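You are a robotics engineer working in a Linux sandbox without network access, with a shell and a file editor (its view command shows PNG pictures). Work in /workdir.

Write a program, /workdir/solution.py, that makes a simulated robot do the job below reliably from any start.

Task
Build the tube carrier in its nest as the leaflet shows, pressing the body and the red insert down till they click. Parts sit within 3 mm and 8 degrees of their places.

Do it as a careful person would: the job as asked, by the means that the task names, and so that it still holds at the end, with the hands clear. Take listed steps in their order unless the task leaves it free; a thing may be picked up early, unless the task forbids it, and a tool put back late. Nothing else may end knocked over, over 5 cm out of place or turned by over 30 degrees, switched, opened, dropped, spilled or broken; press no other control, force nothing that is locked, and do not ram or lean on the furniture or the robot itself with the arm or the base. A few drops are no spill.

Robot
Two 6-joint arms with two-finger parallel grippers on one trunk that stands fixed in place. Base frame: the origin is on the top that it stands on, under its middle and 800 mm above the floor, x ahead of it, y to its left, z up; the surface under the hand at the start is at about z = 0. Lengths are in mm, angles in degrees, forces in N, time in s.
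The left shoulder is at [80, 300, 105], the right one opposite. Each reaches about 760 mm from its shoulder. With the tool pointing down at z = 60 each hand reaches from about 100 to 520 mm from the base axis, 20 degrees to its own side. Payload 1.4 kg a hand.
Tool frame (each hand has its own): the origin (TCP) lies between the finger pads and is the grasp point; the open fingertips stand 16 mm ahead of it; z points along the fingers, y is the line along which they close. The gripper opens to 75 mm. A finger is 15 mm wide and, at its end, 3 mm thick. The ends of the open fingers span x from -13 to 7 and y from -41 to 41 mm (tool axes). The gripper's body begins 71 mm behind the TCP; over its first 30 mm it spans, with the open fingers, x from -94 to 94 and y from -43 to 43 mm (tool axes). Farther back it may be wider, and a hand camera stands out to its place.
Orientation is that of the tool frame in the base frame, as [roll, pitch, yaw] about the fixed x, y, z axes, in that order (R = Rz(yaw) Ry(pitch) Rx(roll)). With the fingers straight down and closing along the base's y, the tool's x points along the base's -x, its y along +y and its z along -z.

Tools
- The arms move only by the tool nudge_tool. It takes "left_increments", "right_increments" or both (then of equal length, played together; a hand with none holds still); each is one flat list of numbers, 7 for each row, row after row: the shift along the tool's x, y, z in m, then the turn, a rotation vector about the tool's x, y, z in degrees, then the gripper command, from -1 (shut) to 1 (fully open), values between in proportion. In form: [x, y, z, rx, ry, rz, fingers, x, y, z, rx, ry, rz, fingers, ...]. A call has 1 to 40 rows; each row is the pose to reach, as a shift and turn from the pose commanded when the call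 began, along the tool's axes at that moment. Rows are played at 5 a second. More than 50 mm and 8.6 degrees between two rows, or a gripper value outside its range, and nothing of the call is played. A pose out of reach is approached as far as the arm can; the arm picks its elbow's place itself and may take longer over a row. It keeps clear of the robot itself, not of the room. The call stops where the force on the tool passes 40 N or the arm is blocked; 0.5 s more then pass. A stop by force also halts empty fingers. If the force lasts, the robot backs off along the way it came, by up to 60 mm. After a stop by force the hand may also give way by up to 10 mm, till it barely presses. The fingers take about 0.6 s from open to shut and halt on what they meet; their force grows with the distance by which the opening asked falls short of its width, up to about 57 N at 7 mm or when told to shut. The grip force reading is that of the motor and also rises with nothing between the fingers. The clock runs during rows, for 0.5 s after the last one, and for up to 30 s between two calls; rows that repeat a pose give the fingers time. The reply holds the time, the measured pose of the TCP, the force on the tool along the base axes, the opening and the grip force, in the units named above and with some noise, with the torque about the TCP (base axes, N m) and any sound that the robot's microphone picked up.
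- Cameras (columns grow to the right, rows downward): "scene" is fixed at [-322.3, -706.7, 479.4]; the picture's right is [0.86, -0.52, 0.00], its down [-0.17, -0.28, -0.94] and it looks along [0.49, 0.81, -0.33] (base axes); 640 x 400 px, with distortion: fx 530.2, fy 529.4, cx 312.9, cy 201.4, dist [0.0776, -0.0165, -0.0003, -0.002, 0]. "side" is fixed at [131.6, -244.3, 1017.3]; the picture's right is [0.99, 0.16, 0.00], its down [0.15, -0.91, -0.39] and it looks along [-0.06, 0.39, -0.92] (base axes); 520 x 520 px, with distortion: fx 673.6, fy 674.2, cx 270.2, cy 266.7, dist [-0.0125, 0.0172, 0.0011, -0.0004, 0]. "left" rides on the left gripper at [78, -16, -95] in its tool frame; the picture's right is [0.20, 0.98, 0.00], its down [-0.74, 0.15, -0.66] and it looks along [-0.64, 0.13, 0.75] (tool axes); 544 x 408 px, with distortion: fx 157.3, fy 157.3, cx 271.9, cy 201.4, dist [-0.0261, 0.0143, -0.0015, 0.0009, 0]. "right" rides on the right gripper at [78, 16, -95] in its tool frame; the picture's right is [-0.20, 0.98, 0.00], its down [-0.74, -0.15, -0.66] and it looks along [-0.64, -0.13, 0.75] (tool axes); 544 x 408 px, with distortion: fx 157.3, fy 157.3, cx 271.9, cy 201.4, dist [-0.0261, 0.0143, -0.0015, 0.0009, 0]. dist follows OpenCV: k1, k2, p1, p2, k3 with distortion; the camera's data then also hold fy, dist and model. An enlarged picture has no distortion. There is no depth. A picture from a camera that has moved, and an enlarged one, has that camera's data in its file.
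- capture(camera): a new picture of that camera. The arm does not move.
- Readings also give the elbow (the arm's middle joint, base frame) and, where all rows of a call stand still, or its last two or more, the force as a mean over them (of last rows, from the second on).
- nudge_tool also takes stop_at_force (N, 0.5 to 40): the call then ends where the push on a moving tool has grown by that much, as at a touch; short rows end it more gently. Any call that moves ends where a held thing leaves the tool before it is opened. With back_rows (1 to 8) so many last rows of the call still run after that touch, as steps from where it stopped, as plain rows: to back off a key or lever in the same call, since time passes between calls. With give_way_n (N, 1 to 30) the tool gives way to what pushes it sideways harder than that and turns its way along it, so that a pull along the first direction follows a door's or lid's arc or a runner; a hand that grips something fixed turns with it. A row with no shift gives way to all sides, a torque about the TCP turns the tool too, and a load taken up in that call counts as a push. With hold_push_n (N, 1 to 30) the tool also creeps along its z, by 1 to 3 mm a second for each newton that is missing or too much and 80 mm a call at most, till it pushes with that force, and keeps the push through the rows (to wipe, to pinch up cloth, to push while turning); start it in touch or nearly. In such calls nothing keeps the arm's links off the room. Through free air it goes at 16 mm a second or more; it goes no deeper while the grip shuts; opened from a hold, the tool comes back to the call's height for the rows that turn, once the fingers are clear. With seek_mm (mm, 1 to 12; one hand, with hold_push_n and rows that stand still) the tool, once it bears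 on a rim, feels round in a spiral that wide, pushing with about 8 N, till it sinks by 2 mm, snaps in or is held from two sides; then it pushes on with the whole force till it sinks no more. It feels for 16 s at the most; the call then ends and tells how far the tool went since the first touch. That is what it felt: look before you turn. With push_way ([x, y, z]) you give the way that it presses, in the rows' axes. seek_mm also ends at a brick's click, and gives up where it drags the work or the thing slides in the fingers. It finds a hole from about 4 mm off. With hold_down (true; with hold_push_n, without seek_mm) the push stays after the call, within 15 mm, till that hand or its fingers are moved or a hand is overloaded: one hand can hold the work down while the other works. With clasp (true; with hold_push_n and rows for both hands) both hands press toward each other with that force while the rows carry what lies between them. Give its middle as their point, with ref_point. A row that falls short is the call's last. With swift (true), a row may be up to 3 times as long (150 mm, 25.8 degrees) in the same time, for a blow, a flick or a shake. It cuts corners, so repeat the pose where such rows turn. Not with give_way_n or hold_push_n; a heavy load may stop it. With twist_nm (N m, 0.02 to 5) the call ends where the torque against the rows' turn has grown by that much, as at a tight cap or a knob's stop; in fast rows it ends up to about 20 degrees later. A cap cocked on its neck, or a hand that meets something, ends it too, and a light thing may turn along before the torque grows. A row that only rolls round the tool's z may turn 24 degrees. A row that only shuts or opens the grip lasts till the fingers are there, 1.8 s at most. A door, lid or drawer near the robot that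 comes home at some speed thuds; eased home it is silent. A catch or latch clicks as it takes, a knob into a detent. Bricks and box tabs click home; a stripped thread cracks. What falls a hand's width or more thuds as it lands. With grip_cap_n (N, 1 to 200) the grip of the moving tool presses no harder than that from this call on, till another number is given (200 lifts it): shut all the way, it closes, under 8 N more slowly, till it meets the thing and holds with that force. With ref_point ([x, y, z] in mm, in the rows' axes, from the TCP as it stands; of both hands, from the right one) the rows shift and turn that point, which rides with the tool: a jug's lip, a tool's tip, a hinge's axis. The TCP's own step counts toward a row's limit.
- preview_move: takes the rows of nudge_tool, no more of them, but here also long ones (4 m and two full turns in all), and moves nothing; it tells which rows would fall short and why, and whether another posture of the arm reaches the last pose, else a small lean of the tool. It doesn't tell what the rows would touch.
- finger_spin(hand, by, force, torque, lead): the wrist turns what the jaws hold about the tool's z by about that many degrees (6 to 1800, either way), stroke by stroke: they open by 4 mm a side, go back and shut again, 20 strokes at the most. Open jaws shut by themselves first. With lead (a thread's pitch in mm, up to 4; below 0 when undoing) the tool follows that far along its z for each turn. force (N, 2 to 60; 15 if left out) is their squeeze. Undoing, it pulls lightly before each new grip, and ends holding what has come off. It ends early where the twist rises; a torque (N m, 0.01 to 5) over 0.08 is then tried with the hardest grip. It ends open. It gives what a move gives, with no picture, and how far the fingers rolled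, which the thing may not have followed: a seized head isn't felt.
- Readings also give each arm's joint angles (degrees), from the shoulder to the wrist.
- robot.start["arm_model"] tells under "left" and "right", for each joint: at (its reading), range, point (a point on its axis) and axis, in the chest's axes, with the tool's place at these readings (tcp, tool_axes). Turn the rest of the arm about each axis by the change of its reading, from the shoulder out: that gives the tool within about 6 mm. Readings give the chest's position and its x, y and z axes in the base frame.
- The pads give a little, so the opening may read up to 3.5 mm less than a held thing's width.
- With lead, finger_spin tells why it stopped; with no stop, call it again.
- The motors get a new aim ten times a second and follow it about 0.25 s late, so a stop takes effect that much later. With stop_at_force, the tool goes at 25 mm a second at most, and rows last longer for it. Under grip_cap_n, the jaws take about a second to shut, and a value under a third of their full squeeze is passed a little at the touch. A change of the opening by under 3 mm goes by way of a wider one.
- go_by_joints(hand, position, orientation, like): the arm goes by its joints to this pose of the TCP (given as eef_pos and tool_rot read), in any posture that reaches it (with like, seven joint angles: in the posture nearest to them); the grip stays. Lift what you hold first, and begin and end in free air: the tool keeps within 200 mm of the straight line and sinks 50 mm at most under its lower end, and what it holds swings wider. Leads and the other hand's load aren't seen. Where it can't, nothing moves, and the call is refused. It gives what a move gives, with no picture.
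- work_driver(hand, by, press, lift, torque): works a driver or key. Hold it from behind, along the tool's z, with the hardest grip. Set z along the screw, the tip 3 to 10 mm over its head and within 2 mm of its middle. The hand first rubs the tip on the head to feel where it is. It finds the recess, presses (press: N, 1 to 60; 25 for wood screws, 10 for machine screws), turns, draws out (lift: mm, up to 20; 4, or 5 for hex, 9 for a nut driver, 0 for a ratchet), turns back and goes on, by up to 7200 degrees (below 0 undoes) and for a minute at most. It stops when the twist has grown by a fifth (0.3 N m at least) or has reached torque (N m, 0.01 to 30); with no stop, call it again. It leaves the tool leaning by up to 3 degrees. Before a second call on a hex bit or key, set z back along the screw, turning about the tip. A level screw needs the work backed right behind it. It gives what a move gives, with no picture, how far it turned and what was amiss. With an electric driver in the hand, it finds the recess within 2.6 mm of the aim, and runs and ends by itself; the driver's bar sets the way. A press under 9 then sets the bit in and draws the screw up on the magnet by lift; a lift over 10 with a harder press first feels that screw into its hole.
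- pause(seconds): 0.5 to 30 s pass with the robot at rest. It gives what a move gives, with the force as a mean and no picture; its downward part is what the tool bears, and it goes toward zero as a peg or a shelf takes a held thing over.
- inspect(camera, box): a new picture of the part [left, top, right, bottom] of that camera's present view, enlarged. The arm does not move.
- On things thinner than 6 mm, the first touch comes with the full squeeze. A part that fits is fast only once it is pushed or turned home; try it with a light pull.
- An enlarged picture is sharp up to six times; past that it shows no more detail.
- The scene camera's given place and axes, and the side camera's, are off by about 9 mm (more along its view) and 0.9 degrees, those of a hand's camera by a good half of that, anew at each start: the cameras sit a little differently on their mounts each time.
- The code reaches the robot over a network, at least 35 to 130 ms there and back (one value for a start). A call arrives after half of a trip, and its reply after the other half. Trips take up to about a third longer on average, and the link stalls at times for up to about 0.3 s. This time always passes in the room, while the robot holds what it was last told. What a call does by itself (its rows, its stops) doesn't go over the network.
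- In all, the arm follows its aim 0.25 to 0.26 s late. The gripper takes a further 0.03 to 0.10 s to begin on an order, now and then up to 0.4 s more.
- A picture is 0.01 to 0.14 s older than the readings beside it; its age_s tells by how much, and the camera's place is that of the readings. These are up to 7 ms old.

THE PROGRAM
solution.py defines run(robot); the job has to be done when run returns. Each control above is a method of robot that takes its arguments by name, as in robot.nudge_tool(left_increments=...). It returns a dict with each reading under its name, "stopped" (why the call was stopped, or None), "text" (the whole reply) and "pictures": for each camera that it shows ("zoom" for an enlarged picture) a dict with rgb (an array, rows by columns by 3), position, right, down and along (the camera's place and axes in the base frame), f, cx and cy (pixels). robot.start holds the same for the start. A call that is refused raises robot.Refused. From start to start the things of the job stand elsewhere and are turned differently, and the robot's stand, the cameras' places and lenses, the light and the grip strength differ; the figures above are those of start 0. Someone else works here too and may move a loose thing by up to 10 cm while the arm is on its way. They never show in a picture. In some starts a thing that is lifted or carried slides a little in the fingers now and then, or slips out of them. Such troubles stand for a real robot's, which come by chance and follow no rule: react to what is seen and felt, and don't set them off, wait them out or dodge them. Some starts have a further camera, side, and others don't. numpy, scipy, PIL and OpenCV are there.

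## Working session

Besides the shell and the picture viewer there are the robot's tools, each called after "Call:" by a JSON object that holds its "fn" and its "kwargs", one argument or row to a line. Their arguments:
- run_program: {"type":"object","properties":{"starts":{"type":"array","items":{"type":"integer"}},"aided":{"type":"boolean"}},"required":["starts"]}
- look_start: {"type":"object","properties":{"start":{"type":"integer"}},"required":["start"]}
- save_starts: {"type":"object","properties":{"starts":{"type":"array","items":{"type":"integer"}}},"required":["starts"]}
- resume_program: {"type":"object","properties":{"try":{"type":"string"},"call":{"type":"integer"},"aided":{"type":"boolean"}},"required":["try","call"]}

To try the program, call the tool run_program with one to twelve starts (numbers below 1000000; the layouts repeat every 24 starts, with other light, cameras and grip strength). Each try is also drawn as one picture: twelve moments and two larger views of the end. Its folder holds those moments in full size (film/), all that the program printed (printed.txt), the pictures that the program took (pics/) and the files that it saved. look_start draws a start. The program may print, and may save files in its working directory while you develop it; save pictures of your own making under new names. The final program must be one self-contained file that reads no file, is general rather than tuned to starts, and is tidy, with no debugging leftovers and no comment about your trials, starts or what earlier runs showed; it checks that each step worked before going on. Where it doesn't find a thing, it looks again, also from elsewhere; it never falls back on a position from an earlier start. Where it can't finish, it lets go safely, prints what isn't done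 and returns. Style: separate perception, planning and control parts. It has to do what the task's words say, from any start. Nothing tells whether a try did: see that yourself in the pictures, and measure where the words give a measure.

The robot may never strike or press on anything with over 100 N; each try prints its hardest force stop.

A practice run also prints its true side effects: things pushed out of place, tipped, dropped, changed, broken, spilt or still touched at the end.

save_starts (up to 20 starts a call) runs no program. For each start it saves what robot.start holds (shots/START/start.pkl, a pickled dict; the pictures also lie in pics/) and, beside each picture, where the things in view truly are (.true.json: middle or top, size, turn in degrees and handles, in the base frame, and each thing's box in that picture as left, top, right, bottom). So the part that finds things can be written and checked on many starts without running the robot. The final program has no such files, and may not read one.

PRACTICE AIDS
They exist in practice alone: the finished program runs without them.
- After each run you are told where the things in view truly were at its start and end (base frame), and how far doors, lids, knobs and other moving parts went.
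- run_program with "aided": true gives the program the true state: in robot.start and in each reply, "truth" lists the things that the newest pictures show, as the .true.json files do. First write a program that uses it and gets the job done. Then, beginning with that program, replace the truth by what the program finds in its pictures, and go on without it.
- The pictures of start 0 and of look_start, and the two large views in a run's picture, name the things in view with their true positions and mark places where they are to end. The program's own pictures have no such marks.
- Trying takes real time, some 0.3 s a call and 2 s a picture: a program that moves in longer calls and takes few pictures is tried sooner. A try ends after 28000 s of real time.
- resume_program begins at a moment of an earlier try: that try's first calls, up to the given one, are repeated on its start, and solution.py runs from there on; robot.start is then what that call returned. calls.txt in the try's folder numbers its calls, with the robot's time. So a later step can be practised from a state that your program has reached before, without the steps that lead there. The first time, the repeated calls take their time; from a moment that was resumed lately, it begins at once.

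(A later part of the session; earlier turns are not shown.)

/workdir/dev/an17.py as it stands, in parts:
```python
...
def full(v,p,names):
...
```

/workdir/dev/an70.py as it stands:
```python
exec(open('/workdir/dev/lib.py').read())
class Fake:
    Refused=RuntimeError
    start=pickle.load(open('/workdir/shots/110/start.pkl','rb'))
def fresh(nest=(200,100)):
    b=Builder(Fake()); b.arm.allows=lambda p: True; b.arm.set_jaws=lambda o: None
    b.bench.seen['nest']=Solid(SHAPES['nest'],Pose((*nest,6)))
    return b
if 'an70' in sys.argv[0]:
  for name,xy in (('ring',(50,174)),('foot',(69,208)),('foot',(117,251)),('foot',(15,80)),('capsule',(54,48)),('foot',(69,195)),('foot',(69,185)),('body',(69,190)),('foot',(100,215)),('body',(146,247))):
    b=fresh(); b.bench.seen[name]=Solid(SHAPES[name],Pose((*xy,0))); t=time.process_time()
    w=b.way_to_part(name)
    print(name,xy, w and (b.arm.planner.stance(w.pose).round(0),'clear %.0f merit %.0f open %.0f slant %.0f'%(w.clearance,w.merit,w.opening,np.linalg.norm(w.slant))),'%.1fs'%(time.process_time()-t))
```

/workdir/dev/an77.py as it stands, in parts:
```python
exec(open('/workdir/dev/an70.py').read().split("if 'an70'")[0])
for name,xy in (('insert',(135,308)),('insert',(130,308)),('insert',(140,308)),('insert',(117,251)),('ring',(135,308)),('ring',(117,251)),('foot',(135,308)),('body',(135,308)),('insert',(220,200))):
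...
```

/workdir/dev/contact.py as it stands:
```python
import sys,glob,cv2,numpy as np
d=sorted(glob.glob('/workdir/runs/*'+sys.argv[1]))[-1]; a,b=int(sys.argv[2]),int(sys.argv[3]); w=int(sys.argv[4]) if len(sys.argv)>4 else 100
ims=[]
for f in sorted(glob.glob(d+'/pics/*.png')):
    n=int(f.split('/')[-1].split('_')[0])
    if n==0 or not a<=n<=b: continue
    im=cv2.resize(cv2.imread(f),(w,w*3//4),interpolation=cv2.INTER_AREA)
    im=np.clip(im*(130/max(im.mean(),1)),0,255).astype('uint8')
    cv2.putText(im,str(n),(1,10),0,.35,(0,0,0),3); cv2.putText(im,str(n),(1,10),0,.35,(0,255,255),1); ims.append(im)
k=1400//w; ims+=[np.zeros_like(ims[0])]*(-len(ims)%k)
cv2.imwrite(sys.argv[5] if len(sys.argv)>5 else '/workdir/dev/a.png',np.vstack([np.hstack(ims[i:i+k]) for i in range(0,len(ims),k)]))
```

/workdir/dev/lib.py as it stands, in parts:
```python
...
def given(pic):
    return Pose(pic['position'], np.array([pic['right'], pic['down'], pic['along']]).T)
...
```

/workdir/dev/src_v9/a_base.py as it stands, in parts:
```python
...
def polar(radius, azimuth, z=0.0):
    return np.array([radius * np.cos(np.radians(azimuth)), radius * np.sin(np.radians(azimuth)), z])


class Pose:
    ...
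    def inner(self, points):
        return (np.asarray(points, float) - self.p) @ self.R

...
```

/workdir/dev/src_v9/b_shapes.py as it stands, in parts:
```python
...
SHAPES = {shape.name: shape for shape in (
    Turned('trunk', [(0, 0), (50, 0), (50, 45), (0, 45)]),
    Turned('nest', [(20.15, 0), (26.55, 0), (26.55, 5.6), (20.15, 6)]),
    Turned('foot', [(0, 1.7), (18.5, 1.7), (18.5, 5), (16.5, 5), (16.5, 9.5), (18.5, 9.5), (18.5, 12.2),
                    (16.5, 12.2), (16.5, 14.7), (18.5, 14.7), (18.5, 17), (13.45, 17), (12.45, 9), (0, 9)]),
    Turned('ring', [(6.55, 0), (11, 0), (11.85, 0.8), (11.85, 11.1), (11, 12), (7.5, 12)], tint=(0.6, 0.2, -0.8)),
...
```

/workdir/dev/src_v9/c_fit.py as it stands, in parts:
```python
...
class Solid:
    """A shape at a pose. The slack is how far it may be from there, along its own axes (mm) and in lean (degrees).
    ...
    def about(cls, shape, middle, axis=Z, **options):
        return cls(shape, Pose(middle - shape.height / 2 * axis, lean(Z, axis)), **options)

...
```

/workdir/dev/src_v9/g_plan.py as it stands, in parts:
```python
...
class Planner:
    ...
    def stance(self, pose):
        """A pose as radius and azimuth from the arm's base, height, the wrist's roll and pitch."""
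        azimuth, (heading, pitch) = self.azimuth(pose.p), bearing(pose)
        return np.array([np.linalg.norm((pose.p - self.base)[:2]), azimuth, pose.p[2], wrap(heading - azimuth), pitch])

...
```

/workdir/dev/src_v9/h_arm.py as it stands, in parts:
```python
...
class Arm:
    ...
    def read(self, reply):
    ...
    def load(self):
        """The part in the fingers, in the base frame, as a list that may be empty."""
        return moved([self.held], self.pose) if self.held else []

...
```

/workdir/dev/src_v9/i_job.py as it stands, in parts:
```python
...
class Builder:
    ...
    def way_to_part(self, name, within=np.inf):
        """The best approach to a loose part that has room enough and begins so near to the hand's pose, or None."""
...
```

View /workdir/dev/a.png

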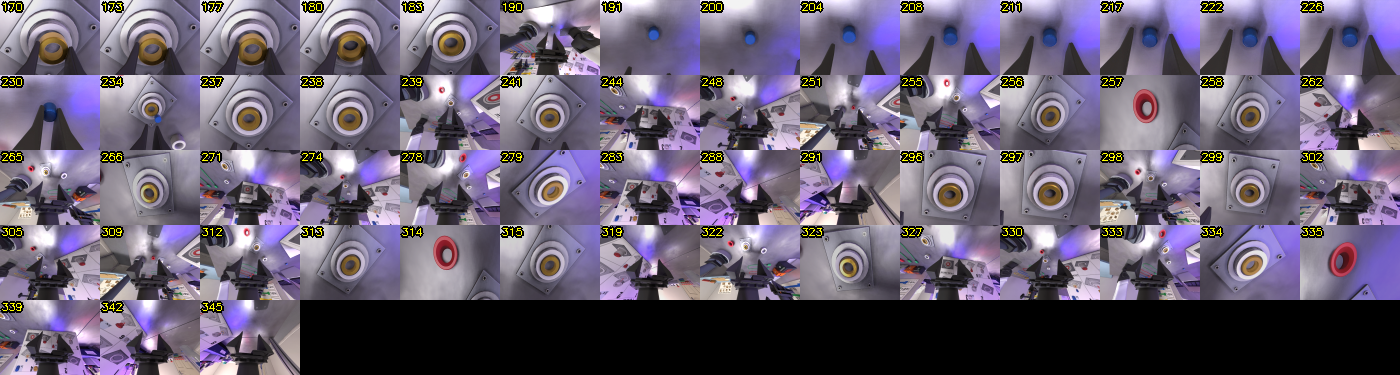

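View /workdir/dev/b.png

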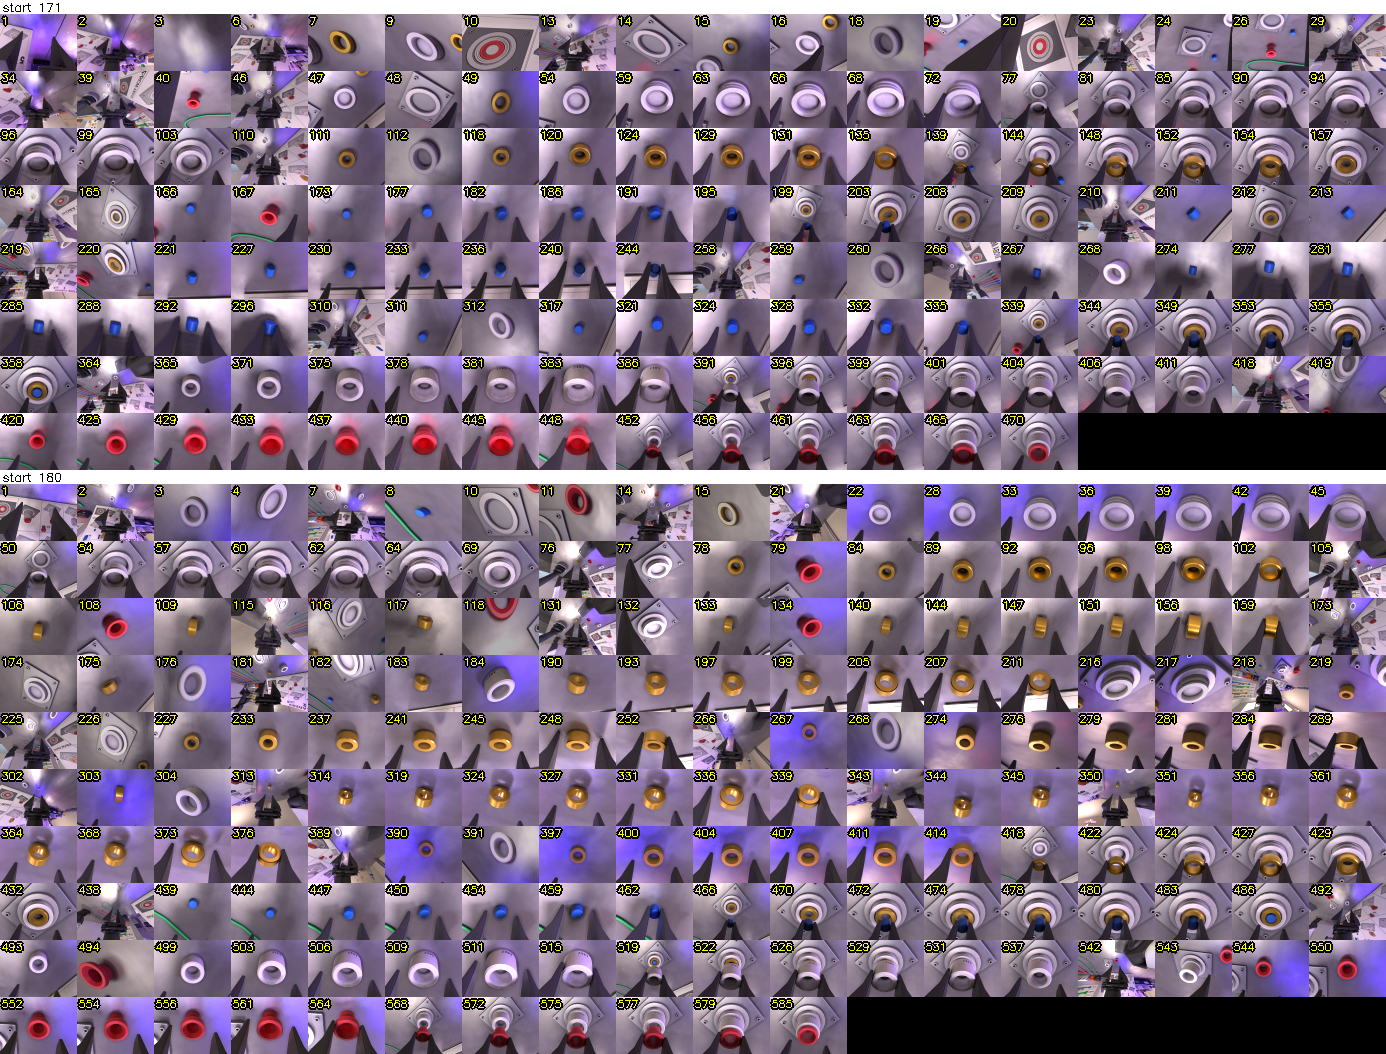

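View /workdir/runs/063_start229/film.png

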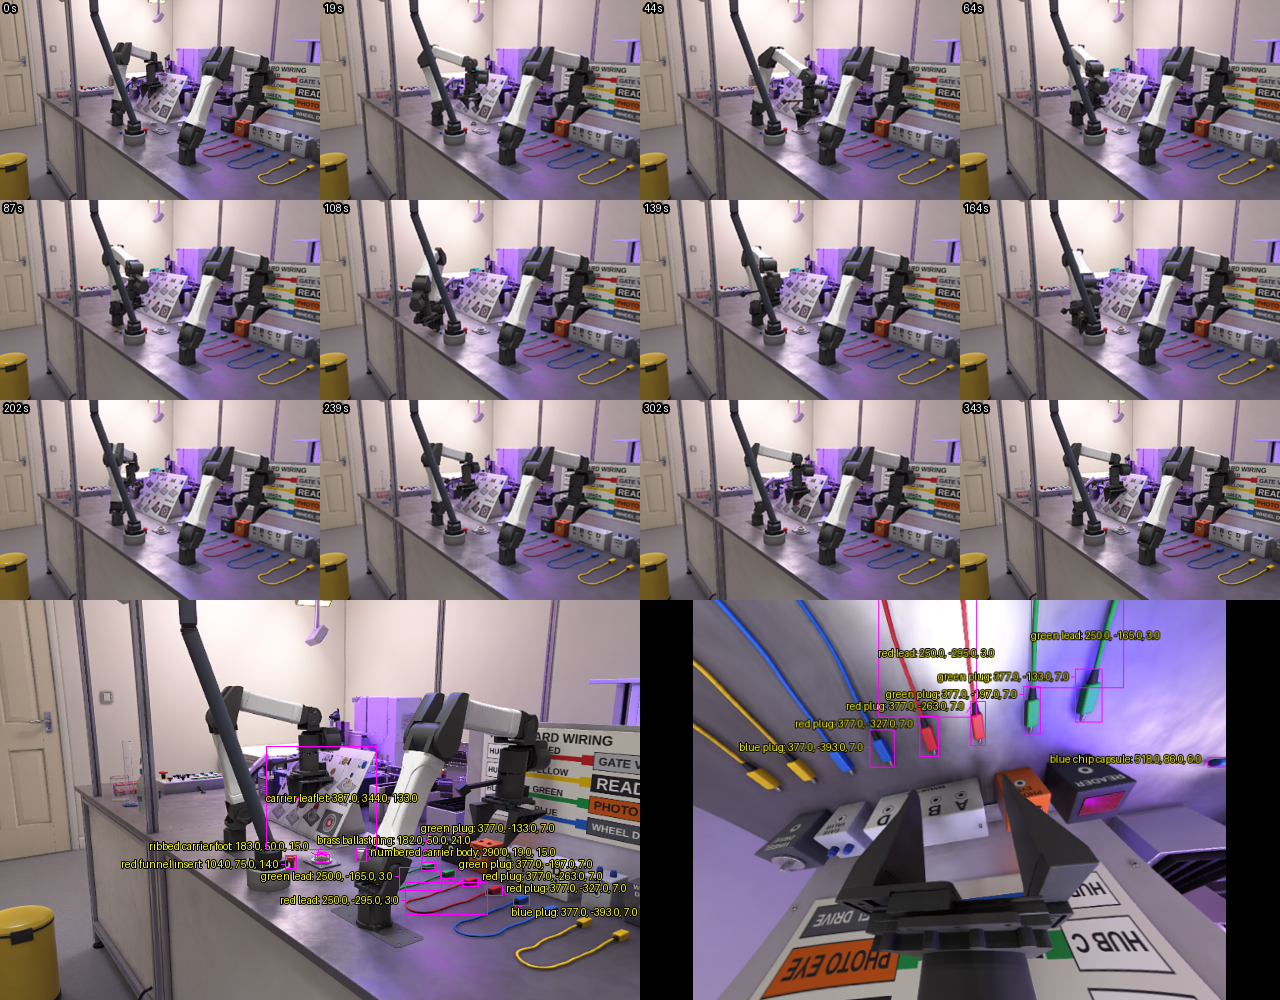

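```bash
cd /workdir && cat src/d_detect.py; sed -n '1,/^class Bench/p' src/e_eye.py
```

```text
# ======================================================================================================
# Perception: finding things on the table
# ======================================================================================================

TABLE_CORNER, TABLE_SIZE = np.array([-130, -270]), (620, 940)
TOP_RIMS = {'nest': (20.15, 26.55), 'foot': (13.4, 18.5), 'ring': (7.2, 11.7), 'capsule': (5.7,), 'body': (11, 16),
            'insert': (7, 10.5, 13.3)}


def plan_view(view, height, slant):
    """The picture's logarithm laid on a level plane at 1 mm a pixel, where that is seen with no more than a given
    slant, and the place of its first pixel."""
    x, y = np.meshgrid(*(np.arange(n, dtype=np.float32) + start for n, start in zip(TABLE_SIZE, TABLE_CORNER)))
    pixels = view.project(np.dstack([x, y, np.full_like(x, height)]))
    seen = view.shows(pixels) & (np.hypot(x - view.pose.p[0], y - view.pose.p[1]) < slant * (view.pose.p[2] - height))
    left, top, columns, rows = cv2.boundingRect(seen.astype(np.uint8))
    part = np.s_[top:top + rows + 1, left:left + columns + 1]
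    return np.log(view.colours(pixels[part]) + 20), seen[part], TABLE_CORNER + (left, top)


def annulus(radius, width):
    """A soft ring of unit weight, and the doubled angle of its normal."""
    size = int(radius + 3 * width) + 1
    y, x = np.mgrid[-size:size + 1, -size:size + 1]
    ring = np.exp(-0.5 * ((np.hypot(x, y) - radius) / width) ** 2)
    return (ring / ring.sum()).astype(np.float32), (2 * np.arctan2(y, x)).astype(np.float32)


def roundness(field, radius, width):
    """For each pixel: how well the edges on a ring about it run along that ring."""
    ring, angle = annulus(radius, width)
    return cv2.filter2D(field[0], -1, ring * np.cos(angle)) + cv2.filter2D(field[1], -1, ring * np.sin(angle))


def tint_contrast(plan, shape):
    """For each pixel: how much more of a part's tint there is within its radius than around it."""
    tint = plan @ np.float32(shape.tint)
    inside, around = annulus(0.7 * shape.radius, 1.5)[0], annulus(shape.radius + 7, 1.5)[0]
    return cv2.filter2D(tint, -1, inside) - cv2.filter2D(tint, -1, around)


def peaks(score, least, spacing, corner, height):
    """The scores and points of a plan's local maxima, the highest first."""
    rows, columns = np.nonzero((score > least) & (score == maximum_filter(score, spacing)))
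    found = [(float(score[row, column]), np.r_[corner + (column, row), height]) for row, column in zip(rows, columns)]
    return sorted(found, key=lambda peak: -peak[0])


@dataclass
class Hint:
    """A place in a wide picture that looks like the top of an upright thing."""
    name: str
    score: float
    base: np.ndarray

    @property
    def top(self):
        return self.base + SHAPES[self.name].height * Z


def hints_of(view, name):
    """Where the rims and the colour of a thing's top face show in a wide picture."""
    shape, base = SHAPES[name], NEST_PLATE * (name == 'nest')
    plan, seen, corner = plan_view(view, base + shape.height, slant=1.6)
    field = edge_field(plan, 0.8, 0.02)
    score = np.max([np.mean([roundness(field, scale * radius, 0.8) for radius in TOP_RIMS[name]], axis=0)
                    for scale in (0.9, 0.95, 1, 1.05, 1.1)], axis=0)
    if shape.tint:
        score = 0.6 * score + np.clip(tint_contrast(plan, shape), -0.3, 0.4)
    return [Hint(name, *peak) for peak in peaks(score * seen, 0.5, 21, corner, base)]


def blobs_of(view, shape):
    """Points at which a wide picture shows something of a part's size and colour, however it may lie."""
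    height, radius = 0.8 * shape.radius, np.hypot(shape.radius, 0.35 * shape.height)
    plan, seen, corner = plan_view(view, height, slant=1.4)
    score = roundness(edge_field(plan, 0.8, 0.02) * seen, radius, 0.15 * radius) * radius / 6
    if shape.tint:
        score = 0.4 * np.tanh(score) + np.tanh(1.5 * tint_contrast(plan, shape))
    return [point for _, point in peaks(score * seen, 0.7, 27, corner, height)]


def sightings(view):
    """The round things in a wide picture: for each, the hints at what it may be, the best one first."""
    groups = []
    for hint in sorted((hint for name in TOP_RIMS for hint in hints_of(view, name)), key=lambda hint: -hint.score):
        for group in groups:
            if off_line(hint.top - group[0].top, hint.top - view.pose.p) < 0.8 * SHAPES[group[0].name].radius:
                group.append(hint)
                break
        else:
            groups.append([hint])
    return groups


@dataclass
class Leaflet:
    """The leaning leaflet, as an obstacle: the frame's y runs along its lower edge and x points behind it."""
    frame: Pose
    span: tuple
    WIDTH, HEIGHT, SLOPE = 420, 270, 0.505

    def distance(self, points):
        x, y, z = np.moveaxis(self.frame.inner(points), -1, 0)
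        before = (self.SLOPE * z - x) / np.hypot(1, self.SLOPE)
        outside = np.stack([before, self.span[0] - y, y - self.span[1], z - self.HEIGHT])
        return np.linalg.norm(np.maximum(outside, 0), axis=0) + np.minimum(outside.max(axis=0), 0)

    def agrees_with(self, other, point):
        apart = self.frame.inner(point)[0] - other.frame.inner(point)[0]
        return abs(apart) < 45 and self.frame.gap(other.frame)[1] < 10


def find_leaflet(view, origin):
    """The leaflet by its lower edge: the nearest long straight line across the table, ahead of a point on it. What
    is hidden of that line counts to it."""
    plan, seen, corner = plan_view(view, origin[2], slant=2.4)
    field = np.dstack([*edge_field(plan, 1.2, 0.015), seen]).astype(np.float32)
    offsets, steps = np.arange(130, 420), np.arange(-520, 420, 4)
    window, lines = Leaflet.WIDTH // 4, []
    for yaw in np.arange(-32, 32, 0.5):
        frame = Pose(origin, turn(Z, yaw))
        first = frame.outer((offsets[0], steps[0], 0))[:2] - corner
        warp = np.column_stack([4 * frame.R[:2, 1], frame.R[:2, 0], first])
        turned = cv2.warpAffine(field, warp, (len(steps), len(offsets)), flags=cv2.INTER_LINEAR | cv2.WARP_INVERSE_MAP)
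        agreement = np.maximum(turned @ polar(1, 2 * yaw), 0)
        sums = np.cumsum(turned[..., 2] * (agreement - 0.3), axis=1)
        sums = sums[:, window:] - sums[:, :-window]
        lines += [(sums[i].max(), yaw, offsets[i], sums[i]) for i in np.nonzero(sums.max(axis=1) > 10)[0]]
    if not lines:
        return None
    best, yaw, _, _ = max(lines, key=lambda line: line[0])
    parallel = [line for line in lines if line[1] == yaw and line[0] > 0.6 * best]
    score, _, offset, row = min(parallel, key=lambda line: line[2])
    starts = steps[:-window][row > score - 2]
    return Leaflet(Pose(origin, turn(Z, yaw)) @ Pose(offset * X), (starts.min(), starts.max() + Leaflet.WIDTH))


# ======================================================================================================
# Perception: a hand's camera, and what it has seen of the table
# ======================================================================================================

class Eye:
    """Takes pictures with one hand's camera and places them by that hand's read pose."""
    PALM = [(x, y, z) for x in (-94, 7) for y in (-45, 45) for z in (-62, -101)]

    def __init__(self, robot, arm):
        self.robot, self.arm = robot, arm
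        self.lens = robot.start['pictures'][arm.side]
        given = Pose(self.lens['position'], np.transpose([self.lens[key] for key in ('right', 'down', 'along')]))
        self.nominal = self.mount = arm.pose.inverse() @ given
        self.trust = 0.0

    @property
    def pose(self):
        return self.arm.pose @ self.mount

    def fingers(self):
        return Solid(Fingers(self.arm.opening), self.arm.pose, (10, 10, 10), 0.3)

    def view(self, reply, picture):
        self.arm.listen(reply)
        return View(reply['pictures'][picture], self.pose)

    def wide(self):
        view = self.view(self.robot.capture(camera=self.arm.side), self.arm.side)
        fingers = Fingers(self.arm.opening)
        for block in (fingers.surface(-1), fingers.surface(1), self.PALM):
            view.cover(self.arm.pose.outer(block))
        return view

    def zoom(self, solids, margin):
        """An enlarged picture of the solids, with so many mm around them."""
        points = np.concatenate([s.pose.outer(s.shape.edges(s.pose.inner(self.pose.p))[0]) for s in solids])
        local = self.pose.inner(points)
        distortion = np.array(self.lens['dist'], float)
        pixels = cv2.projectPoints(local, np.zeros(3), np.zeros(3), camera_matrix(self.lens), distortion)[0][:, 0]
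        size = np.array(self.lens['rgb'].shape[1::-1])
        low, high = np.clip(pixels.min(axis=0), 0, size), np.clip(pixels.max(axis=0), 0, size)
        share = np.clip(((high - low + 2 * margin * self.lens['f'] / local[:, 2].mean()) / size).max(), 1 / 6, 0.9)
        corner = np.clip((low + high - share * size) / 2, 0, (1 - share) * size)
        box = [int(round(value)) for value in (*corner, *(corner + share * size))]
        return self.view(self.robot.inspect(camera=self.arm.side, box=box), 'zoom')

    def calibrate(self):
        """Finds where the camera truly sits, from the fingers' outline. It keeps the clearest of its tries."""
        if self.trust > 0.88:
            return
        view = self.zoom([self.fingers()], 16)
        view.pose = self.arm.pose @ self.nominal
        fingers = refine(view, search(view, [self.fingers()], 18, 18))[0]
        if fingers.support > max(self.trust, 0.6):
            self.trust, self.mount = fingers.support, fingers.pose.inverse() @ view.pose

    def identify(self, hints):
        """The thing that an enlarged picture shows at a sighting, or None."""
        guesses = [Solid(SHAPES[hint.name], Pose(hint.base), (8, 8, 8), 4) for hint in hints]
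        view = self.zoom(guesses, 12)
        likeliest = max((refine(view, search(view, [guess], 7, 22)) for guess in guesses), key=support)
        solid = best_fit(view, likeliest, 3, 8)[0]
        standing = abs(solid.pose.p[2]) < 25 and angle_between(solid.pose.axis, Z) < 12
        return solid if solid.support > 0.6 and standing else None

    def recognise(self, shape, middle, doubt, known):
        """The way in which a part rests near a point, or None if it isn't seen there. Its tint tells it from the known
        things, given as groups of solids; if it has none, their edges don't count for it."""
        view = self.zoom([Solid.about(shape, middle), *(solid for group in known for solid in group)], doubt + 8)
        others = [self.fingers()]
        for group in known:
            group = refine(view, search(view, group, 25, 20, others), others)
            if support(group) > 0.55:
                others += group
                if not shape.tint:
                    view.discount(np.concatenate([solid.outline(view, group)[0] for solid in group]))
        part = best_resting(view, shape, middle, doubt, others)
        plain = part.support > 0.6 and part.evidence > shape.radius ** 2 / (24 if shape.tint else 12)
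        return part if plain and (not shape.tint or shows_tint(view, part)) else None

    def look(self, solids, doubt, beside=()):
        """Fits solids that are within so many mm of where they are thought to be, and the part in the fingers."""
        view = self.zoom(solids + self.arm.load(), doubt + 4)
        if self.arm.held:
            self.arm.held = self.fit_held(view, solids)
        return solids and best_fit(view, solids, doubt, max(doubt, 6), [self.fingers(), *self.arm.load(), *beside])

    def fit_held(self, view, others):
        """The part in the fingers (tool frame). It is taken to have slid straight out unless more is plain to see."""
        known, others = self.arm.load()[0], [self.fingers(), *others]
        slid = replace(known, slack=(0.15, 0.15, 3), lean_slack=0.7)
        best = refine(view, search(view, [slid], 4, 0, others), others, anchor=known.pose)[0]
        if best.support < known.support - 0.05:
            free = best_fit(view, [replace(known, slack=(2, 2, 3), lean_slack=3)], 8, 4, others)[0]
            best = free if free.support > best.support + 0.1 else best
        return replace(best, pose=self.arm.pose.inverse() @ best.pose)


class Bench:
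```

```bash
cd /workdir && cat > dev/an78.py <<'E'
exec(open('/workdir/dev/an70.py').read().split("if 'an70'")[0])
import json
P=np.array([518,86,6.]); ims=[]
for f in sorted(glob.glob('/workdir/runs/063_start229/pics/*_left.json')):
    n=int(f.split('/')[-1][:3])
    if not 235<n<296: continue
    j=json.load(open(f)); q=given(j).inner(P); uv=q[:2]/q[2]*j['f']+(j['cx'],j['cy'])
    print(n,np.round(j['position']),uv.round(),'%.0f'%np.linalg.norm(q),q[2]>0)
    if n in (262,271,283,255):
        im=cv2.imread(f.replace('.json','.png')); cv2.circle(im,tuple(int(x) for x in uv),16,(0,255,0),1); ims.append(im)
cv2.imwrite('/workdir/dev/a.png',np.vstack([np.hstack(ims[:2]),np.hstack(ims[2:])]))
for xy in ((518,86),(480,86),(440,80),(400,70)):
    b=fresh((183,50)); s=SHAPES['capsule']; b.bench.seen['capsule']=Solid.about(s,np.array((*xy,6)),polar(1,96)); t=time.process_time()
    w=b.way_to_part('capsule')
    print(xy, w and (b.arm.planner.stance(w.pose).round(0),'clear %.0f merit %.0f open %.0f'%(w.clearance,w.merit,w.opening)),'%.1fs'%(time.process_time()-t))
E
python dev/an78.py
```

```text
239 [133. 109. 202.] [407. 234.] 432 True
244 [163. 264. 218.] [196. 252.] 451 True
248 [125. 215. 219.] [311. 261.] 466 True
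251 [ 54. 194. 219.] [476. 221.] 522 True
255 [131.  78. 207.] [452. 214.] 436 True
262 [153. 356. 220.] [-150.   83.] 502 True
265 [218.  98. 206.] [598.  45.] 361 True
271 [145. 202. 219.] [203. 252.] 445 True
274 [ 66. 171. 219.] [320. 269.] 506 True
278 [ 77.  34. 202.] [442. 238.] 485 True
283 [161. 346. 220.] [163. 249.] 491 True
288 [191. 431. 211.] [-998. -500.] 518 True
291 [105. 401. 219.] [2526. 2089.] 562 False
(518, 86) (array([500., -24.,  17., -60.,  42.]), 'clear 182 merit 13 open 28') 0.5s
(480, 86) (array([465., -26.,  17., -58.,  42.]), 'clear 182 merit 14 open 28') 0.5s
(440, 80) (array([433., -29.,  17., -55.,  42.]), 'clear 182 merit 14 open 28') 0.3s
(400, 70) (array([404., -33.,  17., -51.,  42.]), 'clear 163 merit 14 open 28') 0.5s
```

View /workdir/dev/a.png

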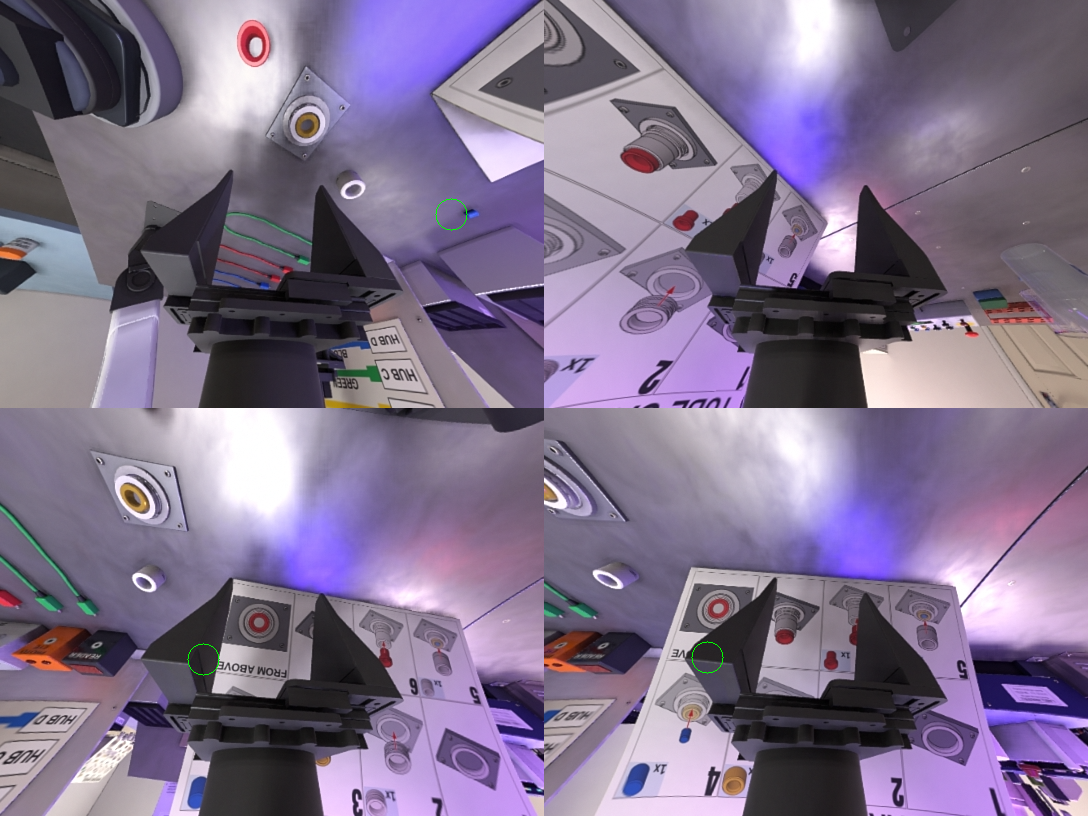

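```bash
cd /workdir && for s in 170 172 173 174 175 176 177 178 179; do python dev/contact.py 063_start$s 1 999 77 dev/c$s.png; done; python - <<'E'
import cv2,numpy as np
for out,ss in (('a',(170,172,173,174)),('b',(175,176,177,178,179))):
    rows=[]
    for s in ss:
        im=cv2.imread(f'dev/c{s}.png'); bar=np.full((14,im.shape[1],3),255,'uint8'); cv2.putText(bar,f'start {s}',(2,11),0,.4,(0,0,0),1); rows+=[bar,im]
    cv2.imwrite(f'dev/{out}.png',np.vstack(rows))
E
rm dev/c1??.png; md5sum solution.py runs/062_start158/solution.py runs/063_start229/solution.py; wc -c runs/063_*/printed.txt | awk '$1>0'; grep -nE "open\(|pickle|print\(|^import|^from|truth" solution.py; sed -n 1,16p solution.py
```

```text
a6af63dc128ed893a6c63d7f023e6b32  solution.py
a6af63dc128ed893a6c63d7f023e6b32  runs/062_start158/solution.py
a6af63dc128ed893a6c63d7f023e6b32  runs/063_start229/solution.py
61 runs/063_start229/printed.txt
61 total
7:from dataclasses import dataclass, replace
8:from functools import partial
10:import cv2
11:import numpy as np
12:from numpy.lib.stride_tricks import sliding_window_view
13:from scipy.ndimage import gaussian_filter1d, maximum_filter
14:from scipy.spatial import KDTree
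15:from scipy.spatial.transform import Rotation
858:    def is_open(self, point):
865:        return self.is_open(point) and not (self.built and level_distance(point, self.seen['nest'].pose.p) < 35)
884:                  if self.is_open(point) and (shape.tint or not self.neighbours(point, 12, name))][:4]
1778:        print(f'Not put in: {", ".join(ORDER[len(builder.done):])} ({mishap}).')
1782:        print(f'The hand is not clear: {mishap}.')
"""Builds the tube carrier in its nest: foot, brass ring, blue capsule, body, red insert.

The arm's readings are only good to some millimetres and degrees, so every fine move is steered by the hand
camera: the outlines of the fingers and of the turned parts are fitted to enlarged pictures, and the hand is
moved by the difference that it sees. Lengths are in mm, angles in degrees, forces in N.
"""
from dataclasses import dataclass, replace
from functools import partial

import cv2
import numpy as np
from numpy.lib.stride_tricks import sliding_window_view
from scipy.ndimage import gaussian_filter1d, maximum_filter
from scipy.spatial import KDTree
from scipy.spatial.transform import Rotation
```

View /workdir/dev/a.png

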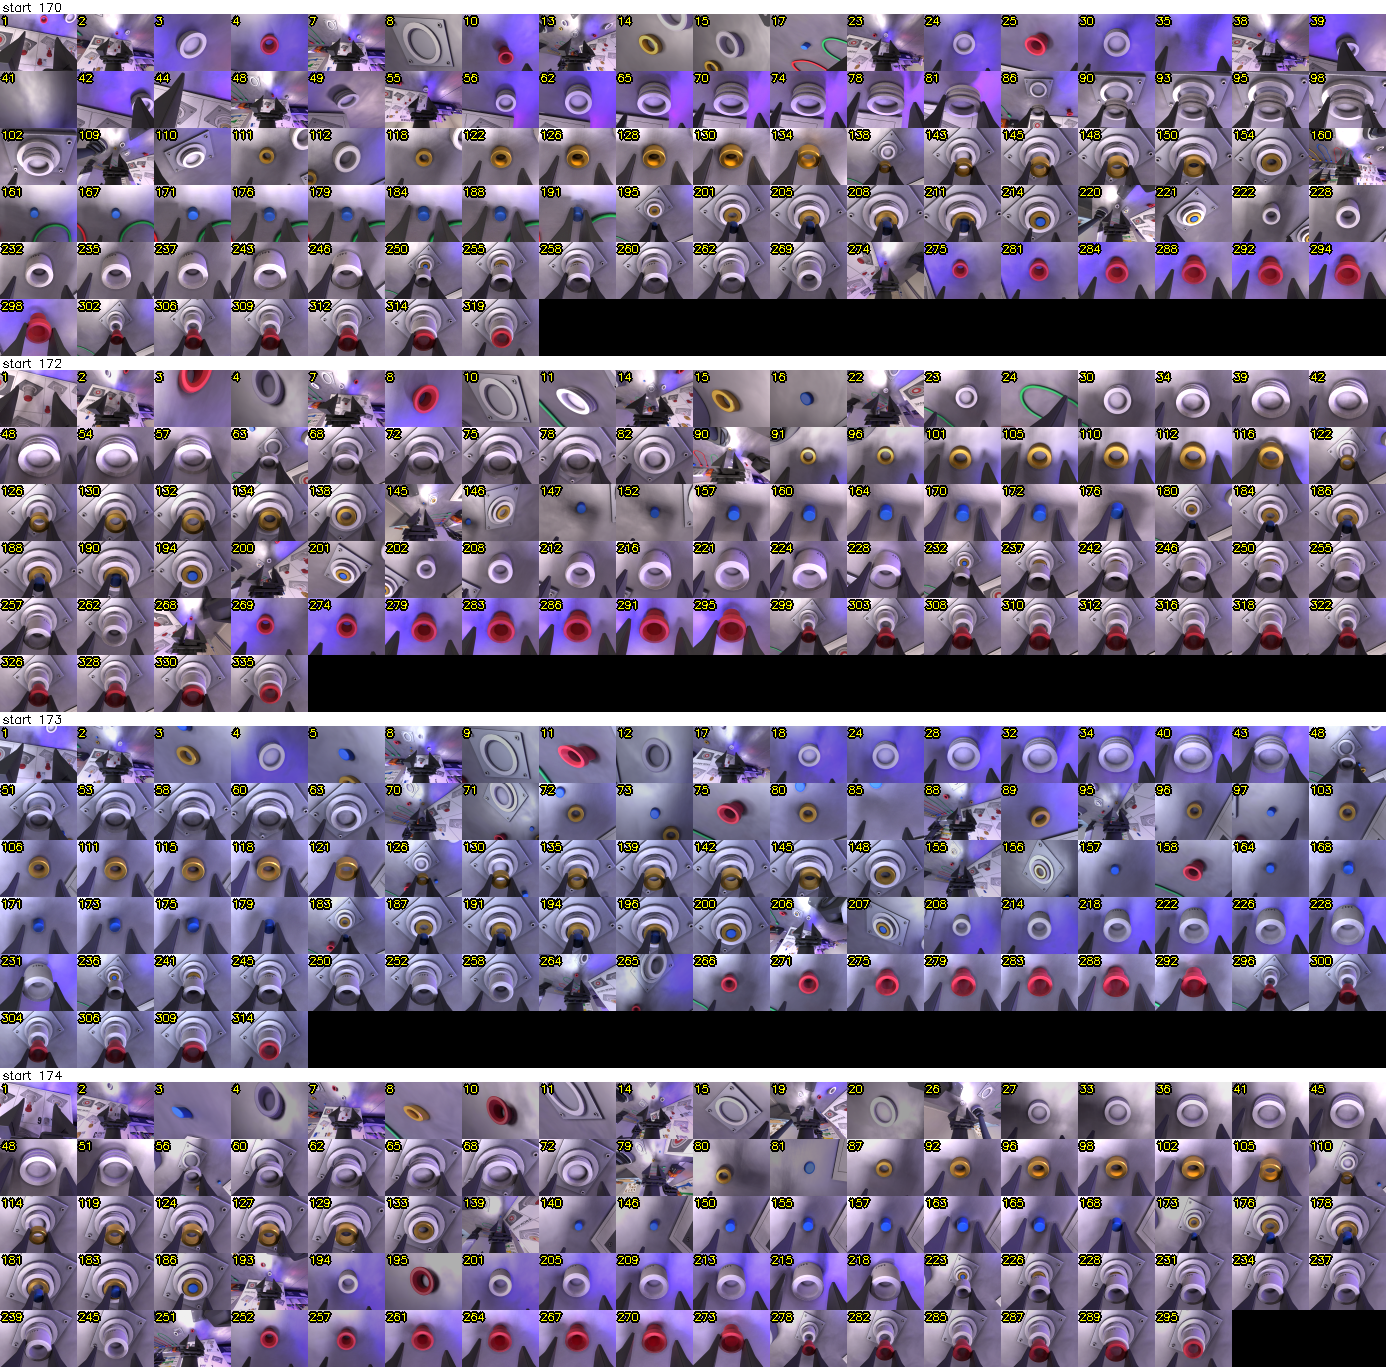

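View /workdir/dev/b.png

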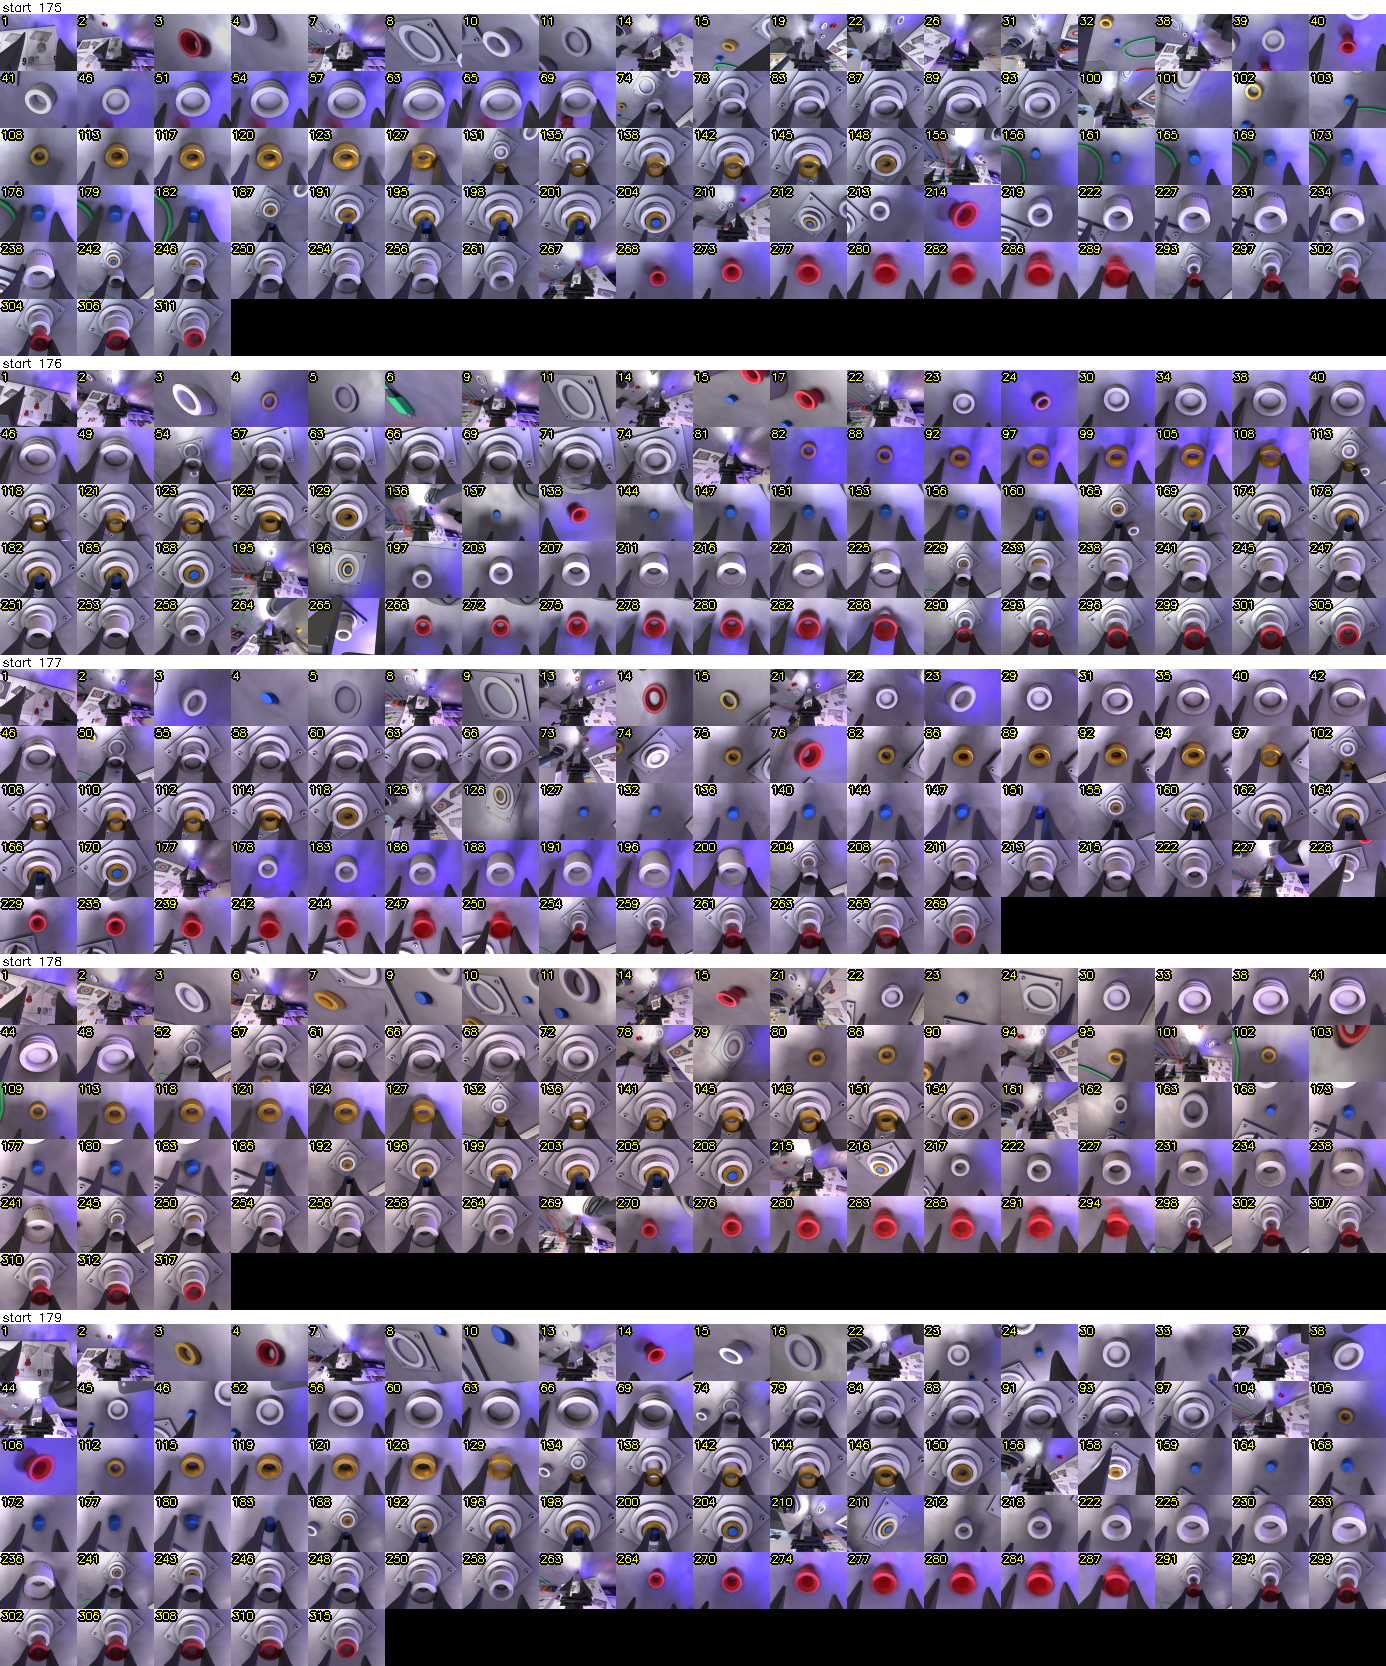

